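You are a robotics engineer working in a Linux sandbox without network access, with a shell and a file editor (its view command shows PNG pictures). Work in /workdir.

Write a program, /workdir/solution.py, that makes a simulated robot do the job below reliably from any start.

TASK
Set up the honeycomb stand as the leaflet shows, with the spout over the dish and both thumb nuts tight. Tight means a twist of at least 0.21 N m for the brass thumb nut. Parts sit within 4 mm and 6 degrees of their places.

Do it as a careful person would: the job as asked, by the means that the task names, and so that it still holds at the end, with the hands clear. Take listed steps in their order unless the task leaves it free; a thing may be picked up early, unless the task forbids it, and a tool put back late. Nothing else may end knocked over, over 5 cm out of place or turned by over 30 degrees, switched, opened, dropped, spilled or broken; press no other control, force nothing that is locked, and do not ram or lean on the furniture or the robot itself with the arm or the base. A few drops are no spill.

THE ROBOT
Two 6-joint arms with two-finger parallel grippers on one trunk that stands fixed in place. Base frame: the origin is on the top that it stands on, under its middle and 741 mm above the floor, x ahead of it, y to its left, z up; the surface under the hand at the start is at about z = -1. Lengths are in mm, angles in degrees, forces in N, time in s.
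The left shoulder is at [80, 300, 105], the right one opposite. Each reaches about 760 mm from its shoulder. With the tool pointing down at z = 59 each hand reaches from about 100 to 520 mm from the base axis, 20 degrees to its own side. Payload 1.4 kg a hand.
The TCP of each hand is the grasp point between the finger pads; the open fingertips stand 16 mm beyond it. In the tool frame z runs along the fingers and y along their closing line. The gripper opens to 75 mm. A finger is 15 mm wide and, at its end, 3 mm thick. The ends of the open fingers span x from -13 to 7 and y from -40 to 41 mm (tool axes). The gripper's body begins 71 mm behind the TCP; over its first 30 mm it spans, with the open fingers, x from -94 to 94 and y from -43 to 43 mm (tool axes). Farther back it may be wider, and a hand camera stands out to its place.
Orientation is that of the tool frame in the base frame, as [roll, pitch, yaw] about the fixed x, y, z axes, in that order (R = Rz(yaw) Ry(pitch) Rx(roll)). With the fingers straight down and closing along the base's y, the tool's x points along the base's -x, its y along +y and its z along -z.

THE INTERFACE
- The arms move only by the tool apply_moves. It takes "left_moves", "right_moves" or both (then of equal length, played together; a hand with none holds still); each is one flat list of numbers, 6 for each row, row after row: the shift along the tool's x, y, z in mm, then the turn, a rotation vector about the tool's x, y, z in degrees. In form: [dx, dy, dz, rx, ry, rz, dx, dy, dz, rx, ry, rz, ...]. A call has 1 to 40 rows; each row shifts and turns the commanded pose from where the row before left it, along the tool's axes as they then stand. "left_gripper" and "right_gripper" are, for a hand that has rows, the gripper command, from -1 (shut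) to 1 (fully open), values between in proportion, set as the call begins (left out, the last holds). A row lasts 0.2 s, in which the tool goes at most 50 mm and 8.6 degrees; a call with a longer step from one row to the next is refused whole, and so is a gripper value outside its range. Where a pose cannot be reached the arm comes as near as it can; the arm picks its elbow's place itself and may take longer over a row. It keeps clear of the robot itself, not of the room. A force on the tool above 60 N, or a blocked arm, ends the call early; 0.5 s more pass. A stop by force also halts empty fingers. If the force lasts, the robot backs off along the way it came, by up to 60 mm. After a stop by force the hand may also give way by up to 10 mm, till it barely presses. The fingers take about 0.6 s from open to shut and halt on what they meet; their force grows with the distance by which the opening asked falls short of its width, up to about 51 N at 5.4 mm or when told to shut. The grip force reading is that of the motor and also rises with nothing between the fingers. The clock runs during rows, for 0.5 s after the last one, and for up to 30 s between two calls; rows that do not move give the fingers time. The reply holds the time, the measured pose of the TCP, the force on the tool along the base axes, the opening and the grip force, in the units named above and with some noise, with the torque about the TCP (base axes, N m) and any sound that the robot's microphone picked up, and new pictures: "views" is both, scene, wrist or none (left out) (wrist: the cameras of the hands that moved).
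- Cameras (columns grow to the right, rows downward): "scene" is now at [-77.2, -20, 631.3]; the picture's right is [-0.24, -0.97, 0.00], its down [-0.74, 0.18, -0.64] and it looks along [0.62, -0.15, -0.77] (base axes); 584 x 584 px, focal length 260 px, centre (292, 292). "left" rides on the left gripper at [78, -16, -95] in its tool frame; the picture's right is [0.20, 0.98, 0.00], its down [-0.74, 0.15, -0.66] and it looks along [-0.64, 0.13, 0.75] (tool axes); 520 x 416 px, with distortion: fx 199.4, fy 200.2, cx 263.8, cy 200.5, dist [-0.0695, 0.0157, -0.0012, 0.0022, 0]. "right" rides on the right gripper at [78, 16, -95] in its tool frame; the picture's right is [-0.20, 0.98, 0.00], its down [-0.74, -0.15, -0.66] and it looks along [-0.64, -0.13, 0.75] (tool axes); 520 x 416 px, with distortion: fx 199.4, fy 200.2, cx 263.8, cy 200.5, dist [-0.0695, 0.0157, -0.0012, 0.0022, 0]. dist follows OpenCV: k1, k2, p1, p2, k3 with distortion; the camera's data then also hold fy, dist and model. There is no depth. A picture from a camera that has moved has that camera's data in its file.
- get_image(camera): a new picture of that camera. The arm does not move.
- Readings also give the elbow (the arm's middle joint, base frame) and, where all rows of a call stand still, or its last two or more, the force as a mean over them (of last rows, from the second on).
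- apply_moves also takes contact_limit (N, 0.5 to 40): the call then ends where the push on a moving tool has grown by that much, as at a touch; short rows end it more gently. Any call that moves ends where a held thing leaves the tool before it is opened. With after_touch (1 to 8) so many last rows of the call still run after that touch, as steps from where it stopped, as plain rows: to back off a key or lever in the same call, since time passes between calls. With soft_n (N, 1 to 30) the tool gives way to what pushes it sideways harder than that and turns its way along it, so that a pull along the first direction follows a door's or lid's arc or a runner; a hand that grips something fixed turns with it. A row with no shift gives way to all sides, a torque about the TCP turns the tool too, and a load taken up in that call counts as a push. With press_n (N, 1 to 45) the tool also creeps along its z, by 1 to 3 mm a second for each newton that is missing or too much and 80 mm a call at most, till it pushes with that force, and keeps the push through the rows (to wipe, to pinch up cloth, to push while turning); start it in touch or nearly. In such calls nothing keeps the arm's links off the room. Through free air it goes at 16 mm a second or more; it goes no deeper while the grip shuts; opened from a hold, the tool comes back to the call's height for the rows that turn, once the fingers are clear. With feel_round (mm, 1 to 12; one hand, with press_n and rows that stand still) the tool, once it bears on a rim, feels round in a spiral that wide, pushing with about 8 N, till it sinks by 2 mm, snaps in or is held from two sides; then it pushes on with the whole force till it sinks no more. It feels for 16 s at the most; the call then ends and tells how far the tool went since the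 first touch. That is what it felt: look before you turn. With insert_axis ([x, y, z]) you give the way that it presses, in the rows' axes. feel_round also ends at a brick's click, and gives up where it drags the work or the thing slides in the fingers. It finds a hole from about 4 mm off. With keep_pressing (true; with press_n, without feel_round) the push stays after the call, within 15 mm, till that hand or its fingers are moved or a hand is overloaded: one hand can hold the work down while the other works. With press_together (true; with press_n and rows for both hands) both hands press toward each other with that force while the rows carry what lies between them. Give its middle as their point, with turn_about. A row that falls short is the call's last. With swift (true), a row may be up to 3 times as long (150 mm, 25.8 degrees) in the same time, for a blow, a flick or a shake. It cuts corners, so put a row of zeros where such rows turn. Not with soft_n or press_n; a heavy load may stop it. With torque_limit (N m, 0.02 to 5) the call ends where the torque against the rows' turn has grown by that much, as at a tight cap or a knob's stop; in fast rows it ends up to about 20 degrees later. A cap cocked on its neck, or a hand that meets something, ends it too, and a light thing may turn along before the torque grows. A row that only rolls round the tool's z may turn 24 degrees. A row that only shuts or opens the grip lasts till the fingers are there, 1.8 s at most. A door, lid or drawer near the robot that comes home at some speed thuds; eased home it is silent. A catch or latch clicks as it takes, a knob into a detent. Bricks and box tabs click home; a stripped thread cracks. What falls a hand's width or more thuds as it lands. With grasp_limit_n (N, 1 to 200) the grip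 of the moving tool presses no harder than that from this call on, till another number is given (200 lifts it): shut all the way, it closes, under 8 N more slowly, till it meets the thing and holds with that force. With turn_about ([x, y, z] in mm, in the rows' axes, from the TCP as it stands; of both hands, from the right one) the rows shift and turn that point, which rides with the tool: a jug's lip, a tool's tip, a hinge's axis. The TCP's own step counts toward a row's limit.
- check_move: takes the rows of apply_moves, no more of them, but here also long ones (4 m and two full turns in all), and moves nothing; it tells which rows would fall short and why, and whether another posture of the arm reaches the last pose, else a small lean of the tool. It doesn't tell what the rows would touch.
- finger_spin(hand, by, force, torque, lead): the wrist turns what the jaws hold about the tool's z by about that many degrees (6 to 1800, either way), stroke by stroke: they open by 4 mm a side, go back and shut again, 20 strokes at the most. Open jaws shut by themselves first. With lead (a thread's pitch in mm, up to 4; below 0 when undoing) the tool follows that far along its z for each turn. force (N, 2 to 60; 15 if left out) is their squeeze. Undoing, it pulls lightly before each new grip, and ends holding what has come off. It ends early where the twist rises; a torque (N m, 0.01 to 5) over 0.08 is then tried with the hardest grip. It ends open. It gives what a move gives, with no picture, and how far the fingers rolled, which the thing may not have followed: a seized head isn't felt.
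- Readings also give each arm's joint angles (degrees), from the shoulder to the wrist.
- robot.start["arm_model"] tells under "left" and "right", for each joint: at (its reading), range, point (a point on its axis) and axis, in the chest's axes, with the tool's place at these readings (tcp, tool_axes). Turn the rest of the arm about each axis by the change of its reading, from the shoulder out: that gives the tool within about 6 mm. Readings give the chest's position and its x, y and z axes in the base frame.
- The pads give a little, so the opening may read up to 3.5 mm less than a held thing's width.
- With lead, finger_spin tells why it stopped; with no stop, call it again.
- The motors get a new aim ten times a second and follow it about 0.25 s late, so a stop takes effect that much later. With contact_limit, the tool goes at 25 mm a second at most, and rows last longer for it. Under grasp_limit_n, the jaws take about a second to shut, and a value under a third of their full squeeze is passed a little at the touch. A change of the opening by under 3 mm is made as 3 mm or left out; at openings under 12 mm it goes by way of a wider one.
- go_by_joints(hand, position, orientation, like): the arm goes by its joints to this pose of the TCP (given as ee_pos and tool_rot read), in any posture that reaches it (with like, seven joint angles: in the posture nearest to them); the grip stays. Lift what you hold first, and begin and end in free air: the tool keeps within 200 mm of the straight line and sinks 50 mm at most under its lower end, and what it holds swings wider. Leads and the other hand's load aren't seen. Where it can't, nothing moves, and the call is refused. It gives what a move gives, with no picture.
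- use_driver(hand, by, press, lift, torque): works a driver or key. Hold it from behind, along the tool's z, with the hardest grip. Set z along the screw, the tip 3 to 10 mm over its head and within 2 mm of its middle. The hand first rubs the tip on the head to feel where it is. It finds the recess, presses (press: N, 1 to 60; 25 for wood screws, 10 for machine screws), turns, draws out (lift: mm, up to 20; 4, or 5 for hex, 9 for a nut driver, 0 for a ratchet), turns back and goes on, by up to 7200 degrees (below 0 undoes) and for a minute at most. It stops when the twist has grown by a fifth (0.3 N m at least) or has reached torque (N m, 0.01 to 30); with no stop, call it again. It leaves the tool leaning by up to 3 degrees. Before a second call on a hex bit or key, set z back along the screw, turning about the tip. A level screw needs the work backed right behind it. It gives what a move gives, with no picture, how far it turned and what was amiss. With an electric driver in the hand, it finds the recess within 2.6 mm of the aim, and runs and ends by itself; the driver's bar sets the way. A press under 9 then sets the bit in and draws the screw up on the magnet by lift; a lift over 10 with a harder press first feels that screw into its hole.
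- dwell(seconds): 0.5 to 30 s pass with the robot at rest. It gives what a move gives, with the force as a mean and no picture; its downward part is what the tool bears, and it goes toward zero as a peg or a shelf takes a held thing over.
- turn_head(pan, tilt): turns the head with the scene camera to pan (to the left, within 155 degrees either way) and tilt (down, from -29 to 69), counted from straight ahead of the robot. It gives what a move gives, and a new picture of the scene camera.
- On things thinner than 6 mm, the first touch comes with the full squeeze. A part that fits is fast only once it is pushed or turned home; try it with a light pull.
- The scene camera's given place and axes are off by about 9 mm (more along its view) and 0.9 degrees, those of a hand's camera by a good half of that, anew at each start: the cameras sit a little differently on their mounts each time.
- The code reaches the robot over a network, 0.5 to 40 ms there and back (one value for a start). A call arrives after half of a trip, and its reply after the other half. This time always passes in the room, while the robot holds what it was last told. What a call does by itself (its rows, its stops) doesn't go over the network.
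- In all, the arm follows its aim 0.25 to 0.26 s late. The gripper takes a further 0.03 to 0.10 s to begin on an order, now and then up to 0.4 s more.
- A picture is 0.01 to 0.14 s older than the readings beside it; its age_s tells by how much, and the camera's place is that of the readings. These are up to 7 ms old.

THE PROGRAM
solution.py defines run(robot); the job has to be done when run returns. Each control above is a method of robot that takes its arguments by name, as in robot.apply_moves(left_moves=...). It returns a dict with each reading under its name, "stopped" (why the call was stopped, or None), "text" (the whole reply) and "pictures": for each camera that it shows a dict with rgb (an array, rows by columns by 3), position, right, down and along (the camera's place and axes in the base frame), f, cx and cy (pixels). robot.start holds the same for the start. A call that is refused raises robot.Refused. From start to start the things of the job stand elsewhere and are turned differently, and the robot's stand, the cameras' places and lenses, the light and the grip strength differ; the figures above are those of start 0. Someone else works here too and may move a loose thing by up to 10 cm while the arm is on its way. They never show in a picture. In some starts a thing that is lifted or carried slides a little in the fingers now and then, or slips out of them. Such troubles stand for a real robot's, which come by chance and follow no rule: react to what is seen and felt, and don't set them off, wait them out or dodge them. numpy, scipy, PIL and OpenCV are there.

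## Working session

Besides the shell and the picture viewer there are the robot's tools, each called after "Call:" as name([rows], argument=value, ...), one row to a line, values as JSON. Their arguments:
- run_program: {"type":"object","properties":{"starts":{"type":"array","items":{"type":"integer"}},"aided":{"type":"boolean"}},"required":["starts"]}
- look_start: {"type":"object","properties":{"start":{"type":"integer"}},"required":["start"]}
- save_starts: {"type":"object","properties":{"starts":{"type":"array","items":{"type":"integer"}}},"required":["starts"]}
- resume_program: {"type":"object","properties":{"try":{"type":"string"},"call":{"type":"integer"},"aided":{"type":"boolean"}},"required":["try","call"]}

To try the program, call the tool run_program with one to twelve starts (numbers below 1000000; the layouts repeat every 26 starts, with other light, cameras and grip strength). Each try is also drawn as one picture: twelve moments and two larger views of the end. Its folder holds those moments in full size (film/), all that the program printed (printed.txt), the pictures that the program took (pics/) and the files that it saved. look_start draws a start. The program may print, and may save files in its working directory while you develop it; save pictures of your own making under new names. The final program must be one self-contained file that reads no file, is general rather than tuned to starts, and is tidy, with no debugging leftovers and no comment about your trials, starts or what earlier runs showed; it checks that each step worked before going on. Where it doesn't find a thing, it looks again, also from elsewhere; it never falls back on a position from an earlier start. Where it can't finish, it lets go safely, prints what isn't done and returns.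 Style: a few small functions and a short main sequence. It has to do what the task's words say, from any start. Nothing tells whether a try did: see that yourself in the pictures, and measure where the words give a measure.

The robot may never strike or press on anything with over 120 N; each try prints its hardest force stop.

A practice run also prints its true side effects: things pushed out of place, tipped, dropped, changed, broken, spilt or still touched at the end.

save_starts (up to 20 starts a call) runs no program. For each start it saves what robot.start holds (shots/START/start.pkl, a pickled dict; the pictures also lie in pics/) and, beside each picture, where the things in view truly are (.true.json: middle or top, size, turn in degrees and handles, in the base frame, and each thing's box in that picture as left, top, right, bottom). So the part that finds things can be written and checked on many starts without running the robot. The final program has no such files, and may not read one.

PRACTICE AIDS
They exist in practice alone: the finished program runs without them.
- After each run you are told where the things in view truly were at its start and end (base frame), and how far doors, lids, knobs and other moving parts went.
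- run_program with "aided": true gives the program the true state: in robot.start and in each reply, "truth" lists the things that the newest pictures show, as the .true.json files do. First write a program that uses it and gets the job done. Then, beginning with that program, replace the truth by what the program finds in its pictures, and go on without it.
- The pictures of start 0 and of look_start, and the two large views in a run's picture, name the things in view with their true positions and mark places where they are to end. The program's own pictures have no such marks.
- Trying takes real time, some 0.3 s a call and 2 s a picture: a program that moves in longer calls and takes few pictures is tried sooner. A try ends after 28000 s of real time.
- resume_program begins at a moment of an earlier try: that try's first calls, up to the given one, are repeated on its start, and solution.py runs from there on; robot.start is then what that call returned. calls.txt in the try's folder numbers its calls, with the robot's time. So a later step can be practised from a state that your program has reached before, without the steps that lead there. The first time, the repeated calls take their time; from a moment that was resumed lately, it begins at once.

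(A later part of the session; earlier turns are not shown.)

```bash
cd /workdir && ls -la . src dev tmp runs && cat src/10_geometry.py
```

```text
.:
total 52
drwxr-xr-x  9 agent agent 4096 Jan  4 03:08 .
drwxr-xr-x 22 root  root  4096 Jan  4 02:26 ..
drwxr-xr-x  2 agent agent 4096 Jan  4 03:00 dev
drwxr-xr-x  2 agent agent 4096 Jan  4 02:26 pics
drwxr-xr-x  8 agent agent 4096 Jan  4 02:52 runs
drwxr-xr-x 28 agent agent 4096 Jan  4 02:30 shots
-rw-r--r--  1 agent agent 9119 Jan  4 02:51 solution.py
drwxr-xr-x  2 agent agent 4096 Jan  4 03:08 src
drwxr-xr-x  3 agent agent 4096 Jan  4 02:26 start0
drwxr-xr-x  2 agent agent 4096 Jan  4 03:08 tmp

dev:
total 52
drwxr-xr-x 2 agent agent  4096 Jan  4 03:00 .
drwxr-xr-x 9 agent agent  4096 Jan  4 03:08 ..
-rw-r--r-- 1 agent agent  4521 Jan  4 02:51 explore_common.py
-rw-r--r-- 1 agent agent  2908 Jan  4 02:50 fitmodel.py
-rw-r--r-- 1 agent agent  2233 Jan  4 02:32 kin.py
-rw-r--r-- 1 agent agent   912 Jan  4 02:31 kin0.py
-rw-r--r-- 1 agent agent 10044 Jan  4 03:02 measure.py
-rw-r--r-- 1 agent agent  1006 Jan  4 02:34 mont.py
-rw-r--r-- 1 agent agent  6214 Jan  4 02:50 sfm.py

runs:
total 32
drwxr-xr-x 8 agent agent 4096 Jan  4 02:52 .
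drwxr-xr-x 9 agent agent 4096 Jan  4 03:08 ..
drwxr-xr-x 3 agent agent 4096 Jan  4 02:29 002_start0
drwxr-xr-x 4 agent agent 4096 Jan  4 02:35 004_start9
drwxr-xr-x 4 agent agent 4096 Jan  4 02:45 005_start14
drwxr-xr-x 4 agent agent 4096 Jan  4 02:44 005_start7
drwxr-xr-x 4 agent agent 4096 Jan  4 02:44 005_start9
drwxr-xr-x 4 agent agent 4096 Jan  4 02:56 006_start9

src:
total 16
drwxr-xr-x 2 agent agent 4096 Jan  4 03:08 .
drwxr-xr-x 9 agent agent 4096 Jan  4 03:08 ..
-rw-r--r-- 1 agent agent 6139 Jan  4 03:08 10_geometry.py

tmp:
total 136416
drwxr-xr-x 2 agent agent     4096 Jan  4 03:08 .
drwxr-xr-x 9 agent agent     4096 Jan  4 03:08 ..
-rw-r--r-- 1 agent agent  2210960 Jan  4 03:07 a.png
-rw-r--r-- 1 agent agent  2695670 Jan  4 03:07 b.png
-rw-r--r-- 1 agent agent     2907 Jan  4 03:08 feas.py
-rw-r--r-- 1 agent agent      494 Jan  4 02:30 list.py
-rw-r--r-- 1 agent agent      662 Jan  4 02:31 list2.py
-rw-r--r-- 1 agent agent 67102192 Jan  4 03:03 measured.pkl
-rw-r--r-- 1 agent agent 67618118 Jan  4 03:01 merged.pkl
-rw-r--r-- 1 agent agent     2435 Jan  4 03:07 ortho.py
-rw-r--r-- 1 agent agent     7402 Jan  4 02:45 s14.txt
-rw-r--r-- 1 agent agent      915 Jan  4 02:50 s7.txt
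-rw-r--r-- 1 agent agent     7394 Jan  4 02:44 s9.txt
-rw-r--r-- 1 agent agent      455 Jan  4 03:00 show.py
-rw-r--r-- 1 agent agent      682 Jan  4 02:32 t.py
"""Sets up the honeycomb stand: dish, posts, gutter, comb frame, top bar and thumb nuts.

The robot calibrates its arms and cameras on what it sees, finds the parts by their edges, plans
grasps and paths on box models, and steers each part home with both hand cameras.
Lengths are in mm, angles in degrees. Poses are 4 x 4 matrices in a frame with the table at z = 0.
"""
import itertools

import cv2
import numpy as np
from scipy.spatial.transform import Rotation

cv2.setNumThreads(1)
RNG = np.random.default_rng(0)
X, Y, Z = np.eye(3)


class Trouble(Exception):
    """A step did not work."""


# ---------------------------------------------------------------- poses

def pose(shift=(0, 0, 0), turn=(0, 0, 0)):
    """Poses from shifts and rotation vectors; both may be stacked."""
    shift, turn = np.broadcast_arrays(np.asarray(shift, float), np.radians(turn))
    T = np.zeros(shift.shape[:-1] + (4, 4))
    T[..., :3, :3] = Rotation.from_rotvec(turn.reshape(-1, 3).copy()).as_matrix().reshape(T.shape[:-2] + (3, 3))
    T[..., :3, 3], T[..., 3, 3] = shift, 1
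    return T


def shifted(axis, by):
    return pose(np.multiply.outer(by, axis))


def turned(axis, by):
    return pose(turn=np.multiply.outer(by, axis))


def inv(T):
    out = np.zeros_like(T)
    out[..., :3, :3] = np.swapaxes(T[..., :3, :3], -1, -2)
    out[..., :3, 3:], out[..., 3, 3] = -out[..., :3, :3] @ T[..., :3, 3:], 1
    return out


def apply(T, points):
    return np.asarray(points) @ np.swapaxes(T[..., :3, :3], -1, -2) + (T[..., None, :3, 3] if T.ndim > 2 else T[:3, 3])


def twist(T):
    """Shift and rotation vector of one pose."""
    return np.r_[T[:3, 3], Rotation.from_matrix(T[:3, :3]).as_rotvec(degrees=True)]


def norm(v):
    return np.linalg.norm(v, axis=-1)


def unit(v):
    return v / (norm(v)[..., None] + 1e-12)


def line(A, B, mm, degrees=4):
    """Poses from just after A to B in even steps."""
    d = twist(inv(A) @ B)
    n = int(max(norm(d[:3]) / mm, norm(d[3:]) / degrees)) + 1
    share = np.arange(1, n + 1)[:, None] / n
    return A @ pose(share * d[:3], share * d[3:])


# ---------------------------------------------------------------- kinematics

SIDE = {"left": 1, "right": -1}
LINKS = np.array([(60, 0, 64), (20, 0, 41), (0, 0, 264), (245, 0, 60), (74, 0, 0), (0, 0, 0)], float)
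AXES = [2, 1, 1, 1, 2, 0]
RANGE = np.array([(-145, 145), (-70, 115), (-70, 85), (-88, 88), (-80, 80), (-118, 118)], float)
FLANGE = pose((166.25, 0, -44), (0, 90, 0))
MASSES = np.array([0.1, 1.24, 0.85, 0.46, 0.35, 0.5])
MASS_CENTRES = np.array([(0, 0, 20), (0, 0, 132), (120, 0, 55), (50, 0, 20), (30, 0, 0), (85, 0, -10)], float)
GIVE = np.array([0, 0.06, 0.07, 0.25, 0.9, 0.8])  # degrees per N m that the motors don't see


def frames(hand, q):
    """Frames of the six links and the tool for (stacked) joint angles."""
    q = np.radians(q)
    T, out = shifted(Y, 300 * SIDE[hand]), []
    for k, (link, axis) in enumerate(zip(LINKS, AXES)):
        S = np.tile(np.eye(4), q.shape[:-1] + (1, 1))
        a, b = (axis + 1) % 3, (axis + 2) % 3
        S[..., a, a] = S[..., b, b] = np.cos(q[..., k])
        S[..., b, a], S[..., a, b], S[..., :3, 3] = np.sin(q[..., k]), -np.sin(q[..., k]), link
        T = T @ S
        out.append(T)
    return np.stack(out + [T @ FLANGE], -3)


def angles(hand, T):
    """Joint angles for (stacked) tool poses; out of reach, the elbow leaves its range."""
    W = T @ inv(FLANGE)
    x, y, z = np.moveaxis(W[..., :3, 3] - (60, 300 * SIDE[hand], 105), -1, 0)
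    swing = np.arctan2(y, x)
    c, s = np.cos(swing)[..., None], np.sin(swing)[..., None]
    ahead, across = c * W[..., 0, :3] + s * W[..., 1, :3], c * W[..., 1, :3] - s * W[..., 0, :3]
    pitch = np.arctan2(-W[..., 2, 0], ahead[..., 0])
    r, z = np.hypot(x, y) - 20 - 74 * np.cos(pitch), z + 74 * np.sin(pitch)
    upper, fore, far = 264, np.hypot(245, 60), np.hypot(r, z)
    shoulder = np.arctan2(r, z) - np.arccos(np.clip((upper ** 2 + far ** 2 - fore ** 2) / (2 * upper * far), -1, 1))
    slope = np.arctan2(upper * np.cos(shoulder) - z, r - upper * np.sin(shoulder)) + np.arctan2(60, 245)
    return np.degrees(np.stack([swing, shoulder, slope - shoulder, pitch - slope,
                                np.arcsin(np.clip(across[..., 0], -1, 1)),
                                np.arctan2(-across[..., 2], across[..., 1])], -1))


def leeway(q):
    """Degrees to the nearest joint limit."""
    return np.minimum(q - RANGE[:, 0], RANGE[:, 1] - q).min(-1)


def sag(q):
    """How far each joint gives under the arm's weight."""
    F = frames("left", q)[..., :6, :3, :]
    centres = np.einsum("...kij,kj->...ki", F[..., :3], MASS_CENTRES) + F[..., 3]
    beyond = np.triu(np.ones((6, 6))) * MASSES
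    lever = beyond @ centres - beyond.sum(1)[:, None] * F[..., 3]
    axes = np.einsum("...kij,kj->...ki", F[..., :3], np.eye(3)[AXES])
    return GIVE * 9.81e-3 * (lever[..., 0] * axes[..., 1] - lever[..., 1] * axes[..., 0])


def beads(*chains):
    """Overlapping spheres (x, y, z, radius) along chains of such spheres."""
    out = []
    for chain in chains:
        chain = np.array(chain, float)
        out.append(chain[:1])
        for a, b in zip(chain, chain[1:]):
            out.append(np.linspace(a, b, int(norm((b - a)[:3]) / max(0.65 * (a[3] + b[3]), 10)) + 2)[1:])
    return np.vstack(out)


FINGER = beads([(4, 2, 13, 3), (-5, 12, -57, 13), (-82, 13, -59, 13), (-38, 9, -32, 9), (-1, 2, 11, 3)],
               [(-18, 9, -28, 9)])
PALM = beads(*[[(-1, y, -75, 12), (-83, y, -75, 12)] for y in (-28, 0, 28)],
             [(-44, 0, -105, 31), (-44, 0, -185, 34)], [(-82, 0, -97, 14)])
CAMERA = beads([(-8, -5, -122, 7), (66, -15, -114, 7)], [(89, -18, -109, 19)])
LIMBS = {0: beads([(15, 0, 41, 50)]), 1: beads([(0, 0, 60, 38), (0, 0, 264, 40)]),
         2: beads([(25, 0, 55, 40), (245, 0, 60, 36)]), 3: beads([(40, 0, 40, 30), (74, 0, 65, 38)])}


def hand_spheres(hand, opening):
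    """The hand in its tool frame: the fingers first, then body and camera."""
    finger = FINGER + (0, opening / 2, 0, 0)
    return np.vstack([finger, finger * (1, -1, 1, 1), PALM, CAMERA * (1, SIDE[hand], 1, 1)])
```

```bash
cd /workdir && cat dev/explore_common.py && cat solution.py | tail -80
```

```text
import pickle, time, os
LOG=[]
class Arm:
    def __init__(s, robot, hand):
        s.robot, s.hand = robot, hand
        s.r = robot.start; s.cmd = read_pose(s.r, hand)
    def rows(s, poses):
        out=[]
        for T in poses:
            D = inv(s.cmd) @ T
            out += list(D[:3,3]) + list(Rot.from_matrix(D[:3,:3]).as_rotvec(degrees=True)); s.cmd = T
        return [float(x) for x in out]
    def play(s, poses, **kw):
        for i in range(0,len(poses),40):
            s.r = s.robot.apply_moves(**{s.hand+'_moves': s.rows(poses[i:i+40])}, **kw)
            if s.r['stopped']: print('STOP', s.r['stopped'])
        M = read_pose(s.r, s.hand); D = inv(s.cmd)@M
        print(s.hand, 't', s.r['time_s'], 'pos', M[:3,3], 'err', (M[:3,3]-s.cmd[:3,3]).round(1), 'dq', (joints_of(s.r,s.hand)-ik(s.hand,s.cmd)).round(2), 'F', s.r[s.hand+'_force'], s.r[s.hand+'_wrist_torque'], s.r[s.hand+'_gripper_width'])
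        return s.r
    def goto(s, T, step=30, **kw):
        assert margin(s.hand,T)>0, (margin(s.hand,T), ik(s.hand,T))
        q0, q1 = ik(s.hand, s.cmd), ik(s.hand, T)
        n=1
        while True:
            P=[fk(s.hand,q0+(q1-q0)*k/n) for k in range(n+1)]
            if all(np.linalg.norm((inv(a)@b)[:3,3])<step and Rot.from_matrix((inv(a)@b)[:3,:3]).magnitude()<np.radians(7) for a,b in zip(P,P[1:])): break
            n+=1
        return s.play(P[1:]+[T], **kw)
    def snap(s, tag=''):
        t=time.time()
        r = s.robot.get_image(camera=s.hand); r['tag']=tag; r['cmd']=s.cmd; LOG.append(r)
        return r
def save():
    pickle.dump(LOG, open('log.pkl','wb'))
import sys
sys.stdout=open('out.txt','w',buffering=1)
MOUNT={'left':pose(Rot.from_euler('xyz',[-41.05,0,78.3],True).as_matrix(),[76.7,-15.1,-95.2]),'right':pose(Rot.from_euler('xyz',[-41.05,0,101.7],True).as_matrix(),[76.4,16.35,-94.5])}
HS=np.array([(-3,s*40,10,10) for s in(1,-1)]+[(-10,s*45,-15,20) for s in(1,-1)]+[(x,s*45,-55,32) for s in(1,-1) for x in(-10,-45,-75)]+[(-44,0,-105,42),(-44,0,-160,48),(30,0,-105,18),(82,0,-102,38)],float)
def spheres(h,q):
    Ls=fk(h,q,True); S=[np.c_[HS[:,:3]@Ls[6][:3,:3].T+Ls[6][:3,3],HS[:,3]]]
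    for k,pts in ((1,[(0,0,z,45) for z in (60,110,160,210,264)]),(2,[(x,0,60,42) for x in (30,80,130,190,245)]),(3,[(74,0,70,42)])):
        p=np.array(pts,float); S.append(np.c_[p[:,:3]@Ls[k][:3,:3].T+Ls[k][:3,3],p[:,3]])
    return np.vstack(S)
def clear(h,q,boxes,other):
    S=spheres(h,q); d=(S[:,2]-S[:,3]).min()
    for T,hs in boxes:
        d=min(d,(np.linalg.norm(np.maximum(np.abs((S[:,:3]-T[:3,3])@T[:3,:3])-hs,0),axis=1)-S[:,3]).min())
    O=np.vstack([other,S[14:18],[(70,300*SIDE[h],60,70)],[(-10-z*0.2,0,z,55) for z in range(0,600,50)]])
    return min(d,(np.linalg.norm(S[:14,None,:3]-O[:,:3],axis=2)-S[:14,3:]-O[:,3]).min())
def boxes_of(truth):
    B=[]
    for t in truth:
        T=pose(rot([0,0,t['yaw']]),t['centre'])
        if 'leaflet' in t['name']: B.append((T@pose(rot([-25,0,0]),(0,-25,0)),np.array([210,12,150])))
        else: B.append((T,np.array(t['size'])/2))
    return B
rng=np.random.default_rng(0)
def travel(a,q1,boxes,other,m=10):
    q0=ik(a.hand,a.cmd)
    free=lambda p,q: all(clear(a.hand,p+(q-p)*t,boxes,other)>m for t in np.linspace(0,1,int(np.abs(q-p).max()/3)+3)[1:])
    if not free(q0,q1):
        for k in range(3000):
            v=(q0+q1)/2+rng.normal(0,1,6)*[20,15,15,25,20,30]-[0,15,15,0,0,0]
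            if margin(a.hand,fk(a.hand,v))>3 and np.allclose(ik(a.hand,fk(a.hand,v)),v,atol=0.1) and clear(a.hand,v,boxes,other)>30 and free(q0,v) and free(q1,v): a.goto(fk(a.hand,v),45); break
        else: print('no path'); return False
    a.goto(fk(a.hand,q1),45); a.play([a.cmd]); return True
def look(a,target,dist,az,el,boxes,other,tag):
    best=None
    for k in range(2500):
        A,E=np.radians(az+rng.normal()*20),np.radians(el+rng.normal()*8); D=dist*rng.uniform(1,1.8)
        u=np.array([np.cos(A)*np.cos(E),np.sin(A)*np.cos(E),-np.sin(E)])
        ray=np.array([rng.uniform(-.6,.6),rng.uniform(-.65,-.45),1]); ray/=np.linalg.norm(ray)
        R=rot(u*rng.uniform(0,360))@Rot.align_vectors([u],[ray])[0].as_matrix()
        T=pose(R,np.array(target)-D*u)@inv(MOUNT[a.hand])
        c=abs(np.degrees(A)-az)/25+abs(np.degrees(E)-el)/15+3*D/dist
        if (best is None or c<best[0]) and margin(a.hand,T)>3 and abs(ik(a.hand,T)[4])<75 and clear(a.hand,ik(a.hand,T),boxes,other)>14: best=(c,T)
    if best is None: print('no view',tag); return
    if travel(a,ik(a.hand,best[1]),boxes,other): a.snap(tag)['read']=a.r
    pickle.dump(LOG, open('log.pkl','wb'))
import sys
sys.stdout=open('out.txt','w',buffering=1)
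MOUNT={'left':pose(Rot.from_euler('xyz',[-41.05,0,78.3],True).as_matrix(),[76.7,-15.1,-95.2]),'right':pose(Rot.from_euler('xyz',[-41.05,0,101.7],True).as_matrix(),[76.4,16.35,-94.5])}
HS=np.array([(-3,s*40,10,10) for s in(1,-1)]+[(-10,s*45,-15,20) for s in(1,-1)]+[(x,s*45,-55,32) for s in(1,-1) for x in(-10,-45,-75)]+[(-44,0,-105,42),(-44,0,-160,48),(30,0,-105,18),(82,0,-102,38)],float)
def spheres(h,q):
    Ls=fk(h,q,True); S=[np.c_[HS[:,:3]@Ls[6][:3,:3].T+Ls[6][:3,3],HS[:,3]]]
    for k,pts in ((1,[(0,0,z,45) for z in (60,110,160,210,264)]),(2,[(x,0,60,42) for x in (30,80,130,190,245)]),(3,[(74,0,70,42)])):
        p=np.array(pts,float); S.append(np.c_[p[:,:3]@Ls[k][:3,:3].T+Ls[k][:3,3],p[:,3]])
    return np.vstack(S)
def clear(h,q,boxes,other):
    S=spheres(h,q); d=(S[:,2]-S[:,3]).min()
    for T,hs in boxes:
        d=min(d,(np.linalg.norm(np.maximum(np.abs((S[:,:3]-T[:3,3])@T[:3,:3])-hs,0),axis=1)-S[:,3]).min())
    O=np.vstack([other,S[14:18],[(70,300*SIDE[h],60,70)],[(-10-z*0.2,0,z,55) for z in range(0,600,50)]])
    return min(d,(np.linalg.norm(S[:14,None,:3]-O[:,:3],axis=2)-S[:14,3:]-O[:,3]).min())
def boxes_of(truth):
    B=[]
    for t in truth:
        T=pose(rot([0,0,t['yaw']]),t['centre'])
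        if 'leaflet' in t['name']: B.append((T@pose(rot([-25,0,0]),(0,-25,0)),np.array([210,12,150])))
        else: B.append((T,np.array(t['size'])/2))
    return B
rng=np.random.default_rng(0)
def travel(a,q1,boxes,other,m=10):
    q0=ik(a.hand,a.cmd)
    free=lambda p,q: all(clear(a.hand,p+(q-p)*t,boxes,other)>m for t in np.linspace(0,1,int(np.abs(q-p).max()/3)+3)[1:])
    if not free(q0,q1):
        for k in range(3000):
            v=(q0+q1)/2+rng.normal(0,1,6)*[20,15,15,25,20,30]-[0,15,15,0,0,0]
            if margin(a.hand,fk(a.hand,v))>3 and np.allclose(ik(a.hand,fk(a.hand,v)),v,atol=0.1) and clear(a.hand,v,boxes,other)>30 and free(q0,v) and free(q1,v): a.goto(fk(a.hand,v),45); break
        else: print('no path'); return False
    a.goto(fk(a.hand,q1),45); a.play([a.cmd]); return True
def look(a,target,dist,az,el,boxes,other,tag):
    best=None
    for k in range(2500):
        A,E=np.radians(az+rng.normal()*20),np.radians(el+rng.normal()*8); D=dist*rng.uniform(1,1.8)
        u=np.array([np.cos(A)*np.cos(E),np.sin(A)*np.cos(E),-np.sin(E)])
        ray=np.array([rng.uniform(-.6,.6),rng.uniform(-.65,-.45),1]); ray/=np.linalg.norm(ray)
        R=rot(u*rng.uniform(0,360))@Rot.align_vectors([u],[ray])[0].as_matrix()
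        T=pose(R,np.array(target)-D*u)@inv(MOUNT[a.hand])
        c=abs(np.degrees(A)-az)/25+abs(np.degrees(E)-el)/15+3*D/dist
        if (best is None or c<best[0]) and margin(a.hand,T)>3 and abs(ik(a.hand,T)[4])<75 and clear(a.hand,ik(a.hand,T),boxes,other)>14: best=(c,T)
    if best is None: print('no view',tag); return
    if travel(a,ik(a.hand,best[1]),boxes,other): a.snap(tag)['read']=a.r
def run(robot):
    LOG.append(robot.start); B=boxes_of(robot.start['truth'])
    L, R = Arm(robot,'left'), Arm(robot,'right')
    for a in (L,R):
        a.goto(tool((400,297*SIDE[a.hand],200),0,18)); a.goto(tool((380,297*SIDE[a.hand],320),0,45))
    oth=lambda a: spheres(a.hand,ik(a.hand,a.cmd))
    for az,el in ((60,60),(20,35),(90,20)): look(L,(408,451,190),70,az,el,B,oth(R),'posttop')
    for az,el in ((90,15),(45,20),(10,20)): look(L,(408,451,60),130,az,el,B,oth(R),'postfoot')
    for az,el in ((-110,60),(-120,25),(-70,20),(-30,30)): look(L,(182,78,190),70,az,el,B,oth(R),'posttop')
    for az,el in ((-120,35),(-80,30)): look(L,(182,78,60),110,az,el,B,oth(R),'postfoot')
    for az,el in ((-10,30),(-60,20),(60,20)): look(L,(510,250,90),90,az,el,B,oth(R),'frame')
    for az,el in ((-10,75),(-80,60)): look(L,(405,145,28),110,az,el,B,oth(R),'slot')
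    travel(L,ik('left',tool((380,297,320),0,45)),B,oth(R))
    for az,el in ((10,75),(80,60),(0,40)): look(R,(380,-78,28),90,az,el,B,oth(L),'slot')
    for az,el in ((60,25),(40,70)): look(R,(330,40,30),100,az,el,B,oth(L),'ring')
    for az,el in ((110,15),(100,65)): look(R,(142,-21,17),90,az,el,B,oth(L),'dish')
    for az,el in ((90,70),(150,25)): look(R,(170,-140,12),90,az,el,B,oth(L),'bar')
    look(R,(200,-362,12),90,-80,70,B,oth(L),'bar')
    for az,el in ((20,20),(0,75)): look(R,(377,-198,12),70,az,el,B,oth(L),'nut')
    for az,el in ((80,20),(10,25),(110,45),(60,75)): look(R,(450,-350,12),80,az,el,B,oth(L),'gutter')
    look(R,(462,-250,12),170,0,70,B,oth(L),'gutter')
    travel(R,ik('right',tool((430,-110,130),25,25)),B,oth(L))
    look(L,(400,-125,190),260,-65,15,B,oth(R),'hand')
    for roll in (45,90,-45,-90):
        R.goto(fk('right',np.r_[ik('right',R.cmd)[:5],roll])); R.play([R.cmd]); L.snap('hand')['read']=R.r
    R.play([R.cmd]*5,right_gripper=-1); L.snap('hand')['read']=R.r
    R.goto(fk('right',np.r_[ik('right',R.cmd)[:5],0])); R.play([R.cmd]); L.snap('hand')['read']=R.r
    look(L,(120,-280,200),450,-95,15,B,oth(R),'arm')
    look(L,(0,0,200),300,-130,15,B,oth(R),'pole')
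    look(R,(70,300,130),400,115,20,B,oth(L),'arm')
    travel(R,ik('right',tool((470,-130,190),25,45)),B,oth(L))
    for g in (-1,-0.5,0,0.5,1):
        R.play([R.cmd]*5,right_gripper=g); R.snap('own')['read']=R.r
    r=robot.get_image(camera='scene'); r['read']=R.r; LOG.append(r)
    save()
```

View /workdir/start0/pics/000_scene.png

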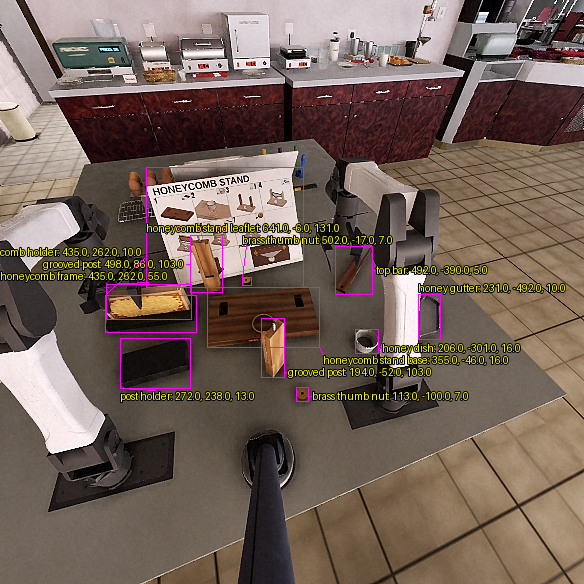

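```bash
cd /workdir && cat dev/mont.py tmp/feas.py tmp/list2.py && python tmp/list2.py
```

```text
import sys, pickle, numpy as np, cv2
def montage(ims, cols, out='tmp/a.png', scale=1, labels=None):
    ims=[cv2.resize(i,None,fx=scale,fy=scale,interpolation=cv2.INTER_CUBIC if scale>1 else cv2.INTER_AREA) for i in ims]
    h=max(i.shape[0] for i in ims); w=max(i.shape[1] for i in ims)
    W=np.zeros((h*((len(ims)+cols-1)//cols),w*cols,3),np.uint8)
    for k,i in enumerate(ims):
        y,x=(k//cols)*h,(k%cols)*w
        W[y:y+i.shape[0],x:x+i.shape[1]]=i
        if labels: cv2.putText(W,str(labels[k]),(x+4,y+16),0,0.55,(0,255,255),1,cv2.LINE_AA)
    cv2.imwrite(out,W[...,::-1])
if __name__=='__main__':
    L=pickle.load(open(sys.argv[1]+'/log.pkl','rb'))
    idx=[int(x) for x in sys.argv[2].split(',')]
    ims=[np.ascontiguousarray(list(L[i]['pictures'].values())[0]['rgb'][::-1,::-1]) for i in idx]
    crop=int(sys.argv[5]) if len(sys.argv)>5 else 0
    montage([i[crop:] for i in ims],int(sys.argv[3]),scale=float(sys.argv[4]),labels=idx,out=sys.argv[6] if len(sys.argv)>6 else 'tmp/a.png')
exec(open('src/10_geometry.py').read())
import json,sys
np.set_printoptions(precision=1,suppress=True,linewidth=200)
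def bx(x0,x1,y0,y1,z0,z1): return (pose(((x0+x1)/2,(y0+y1)/2,(z0+z1)/2)),np.abs([x1-x0,y1-y0,z1-z0])/2)
def dist(S,r,B): return np.min([(norm(np.maximum(np.abs(apply(inv(T),S))-h,0))-r).min(-1) for T,h in B],0)
def grasps(c,y,phis):
    y=unit(np.array(y,float)); out=[]
    for s in(1,-1):
        T=pose(c); T[:3,:3]=np.c_[np.cross(s*y,-Z),s*y,-Z]; out.append(T@turned(Y,-np.array(phis,float))@shifted(Z,-8))
    return np.concatenate(out),[(c,s,p) for s in(1,-1) for p in phis]
def fam(L):
    r=[grasps(*a) for a in L]; return np.concatenate([a for a,b in r]),sum([b for a,b in r],[])
ph=list(range(-70,71,5))
V=lambda s,x:((s*x,-42+(x-10)*43/84,12),(s*43,-84,0),ph)
F={'gutter':(fam([((x,42,12),Y,ph) for x in(-60,-30,0,30,60)]+[V(s,x) for s in(1,-1) for x in(22,45,65)]),pose((0,8,74)),132,16),
   'frame':(fam([((x,0,92),Y,ph) for x in(0,)]),pose((0,29,96)),110,36),
   'bar':(fam([((0,0,9),Y,ph)]),pose((0,29,198)),28,48)}
for s in range(26):
    th={}
    for c in ('scene','left','right'):
        for t in json.load(open(f'shots/{s}/pics/000_{c}.true.json'))['things']: th[t['name']]=t
    b=th['honeycomb stand base']; Tb=pose(b['centre'][:2]+[0],Z*b['yaw'])
    B=[(Tb@T,h) for T,h in[bx(-150,150,-79,79,0,28),bx(-30,30,-72,-12,0,62)]+[bx(k*99,k*121,6,52,0,198) for k in(1,-1)]+[bx(k*111,k*117,26,32,0,217) for k in(1,-1)]]
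    if 'honeycomb stand leaflet' in th:
        l=th['honeycomb stand leaflet']; B.append((pose(l['centre'],Z*l['yaw'])@pose((0,-25,0),X*-25),np.array([210,12,150])))
    out=f"{s:2d} {b['centre'][:2]} {b['yaw']:5.0f}"
    for name,((G,lab),Tg,up,op) in F.items():
        for h in SIDE:
            H=hand_spheres(h,op); table=(apply(G,H[:,:3])[...,2]-H[:,3]).min(-1)>0
            T=shifted(Z,np.linspace(0,up,8))[:,None]@Tb@Tg@G; q=angles(h,T); lw=leeway(q).min(0)
            d=dist(apply(T,H[:,:3]),H[:,3],B).min(0); Fr=frames(h,q)
            for k in(1,2,3): d=np.minimum(d,dist(apply(Fr[...,k,:,:],LIMBS[k][:,:3]),LIMBS[k][:,3],B).min(0))
            ok=table&(lw>2)&(d>4); sc=np.where(table,np.minimum(lw,d/2),-99); i=sc.argmax()
            out+=f" | {name[0]}{h[0].upper()} {ok.sum():2d} {sc[i]:3.0f} "+(f"x{lab[i][0][0]:3d}{'B' if lab[i][0][1]>40 else 'V'}" if name=='gutter' else '')+f"{lab[i][2]:4d}"
    for k in(1,-1):
        best=[]
        for h in SIDE:
            H=hand_spheres(h,40); G=grasps((0,0,8),Y,list(range(-50,51,5)))[0][:21]
            T=Tb@pose((k*114,29,217))@turned(Z,np.arange(0,360,5.))[:,None]@G; q=angles(h,T)
            ok=(leeway(q)>2)&(dist(apply(shifted(Z,-7)@T,H[:,:3]),H[:,3],B[-1:])>5); ok=np.r_[ok,ok]; run=np.zeros(21);mx=run
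            for o in ok: run=(run+5)*o; mx=np.maximum(mx,run)
            best.append(f"{int(mx.max())}@{mx.argmax()*5-50}")
        out+=' | n '+' '.join(best)
    print(out)
import json
short={'honeycomb stand base':'base','grooved post':'post','honey dish':'dish','honey gutter':'gut','honeycomb frame':'frame','top bar':'bar','brass thumb nut':'nut','comb holder':'ch','post holder':'ph','honeycomb stand leaflet':'leaf'}
for s in range(14,26):
    th={}
    for c in ('scene','left','right'):
        for t in json.load(open(f'shots/{s}/pics/000_{c}.true.json'))['things']:
            key=(t['name'],tuple(t['centre']))
            if key not in th: th[key]=t
    print(s, '; '.join(f"{short.get(n,n)} {int(c[0])},{int(c[1])} y{int(t['yaw'])}"+(f" T{t['tilt']}" if t['tilt'] else '') for (n,c),t in th.items() if n!='comb holder'))
14 base 339,140 y-173; post 172,372 y176; post 555,390 y83; dish 94,-83 y60; gut 560,-221 y-10; frame 396,393 y-99; bar 277,-276 y-90; nut 367,-14 y63; nut 385,-116 y10; ph 274,364 y-86; leaf 615,126 y-89
15 base 233,-57 y-127; post 215,170 y169; post 374,347 y-164; dish 175,-425 y-116; gut 531,-444 y-169; frame 481,225 y-89; bar 324,-383 y-72; nut 218,-274 y-77; nut 414,-183 y66; ph 333,210 y-95; leaf 645,-17 y-91
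16 base 395,205 y-78; post 558,480 y-162; post 234,187 y89; dish 273,-111 y87; gut 485,-233 y-112; frame 459,510 y-90; bar 357,-119 y-96; nut 131,52 y-69; nut 244,-11 y-55; ph 307,495 y-92 T180; leaf 632,189 y-93
17 base 227,42 y134; post 433,29 y119; post 346,354 y-2; dish 242,-186 y14; gut 531,-333 y-85; frame 458,295 y-85; bar 347,-314 y-91; nut 487,-57 y-97; nut 488,-123 y127; ph 275,306 y-84 T90; leaf 648,51 y-83
18 base 290,113 y151; post 496,233 y165; post 362,312 y-59; dish 219,-147 y77; gut 549,-205 y107; frame 445,424 y-83; bar 377,-282 y98; nut 503,66 y-86; nut 252,-340 y-26; ph 289,403 y-85 T180
19 base 302,86 y90; post 177,482 y66; post 357,556 y-110; dish 87,-121 y172; gut 569,-234 y-12; frame 476,414 y-87; bar 279,-215 y100; nut 170,76 y24; nut 437,201 y19; ph 294,417 y-91; leaf 638,123 y-91
20 base 401,99 y-92; post 152,125 y-9; post 171,-34 y48; dish 258,-177 y172; gut 508,-251 y167; frame 438,439 y-93; bar 356,-203 y-90; nut 370,-408 y-148; nut 168,38 y-94; ph 295,390 y91 T180; leaf 644,106 y-89
21 base 291,-58 y9; post 182,121 y19; post 222,358 y-51; dish 285,-362 y21; gut 509,-430 y-79; frame 505,201 y-101; bar 390,-370 y-85; nut 144,-283 y-162; nut 134,-202 y34; ph 353,258 y-94; leaf 665,-44 y-96
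22 base 388,107 y-102; post 425,591 y129; post 536,212 y63; dish 258,-275 y-114; gut 458,-225 y-124; frame 533,428 y-96; bar 152,83 y-86; nut 520,22 y-169; nut 223,-101 y51; ph 358,442 y85 T180; leaf 675,124 y-95
23 base 309,10 y25; post 172,198 y-141; post 368,389 y31; dish 143,-432 y-131; gut 483,-338 y-174; frame 474,306 y-88; bar 315,-339 y-85; nut 275,-173 y-25; nut 185,-243 y50; ph 313,272 y-92; leaf 638,22 y-91
24 base 473,82 y-145; post 449,426 y-174; post 650,73 y122; dish 90,-54 y-161; gut 268,-212 y61; frame 741,260 y-144; bar 200,-92 y-146; nut 326,213 y-41; nut 150,206 y94; ph 629,344 y40 T180; leaf 664,-84 y-139; egg pan leaflet 735,-304 y40; slotted bridge 666,-578 y40
25 base 267,146 y175; post 355,312 y-97; post 532,443 y2; dish 184,-86 y-125; gut 440,-50 y-1; frame 451,437 y-86; bar 453,-271 y-21; nut 475,188 y128; nut 245,-165 y-119; ph 329,470 y-90 T180; leaf 681,179 y-91
```

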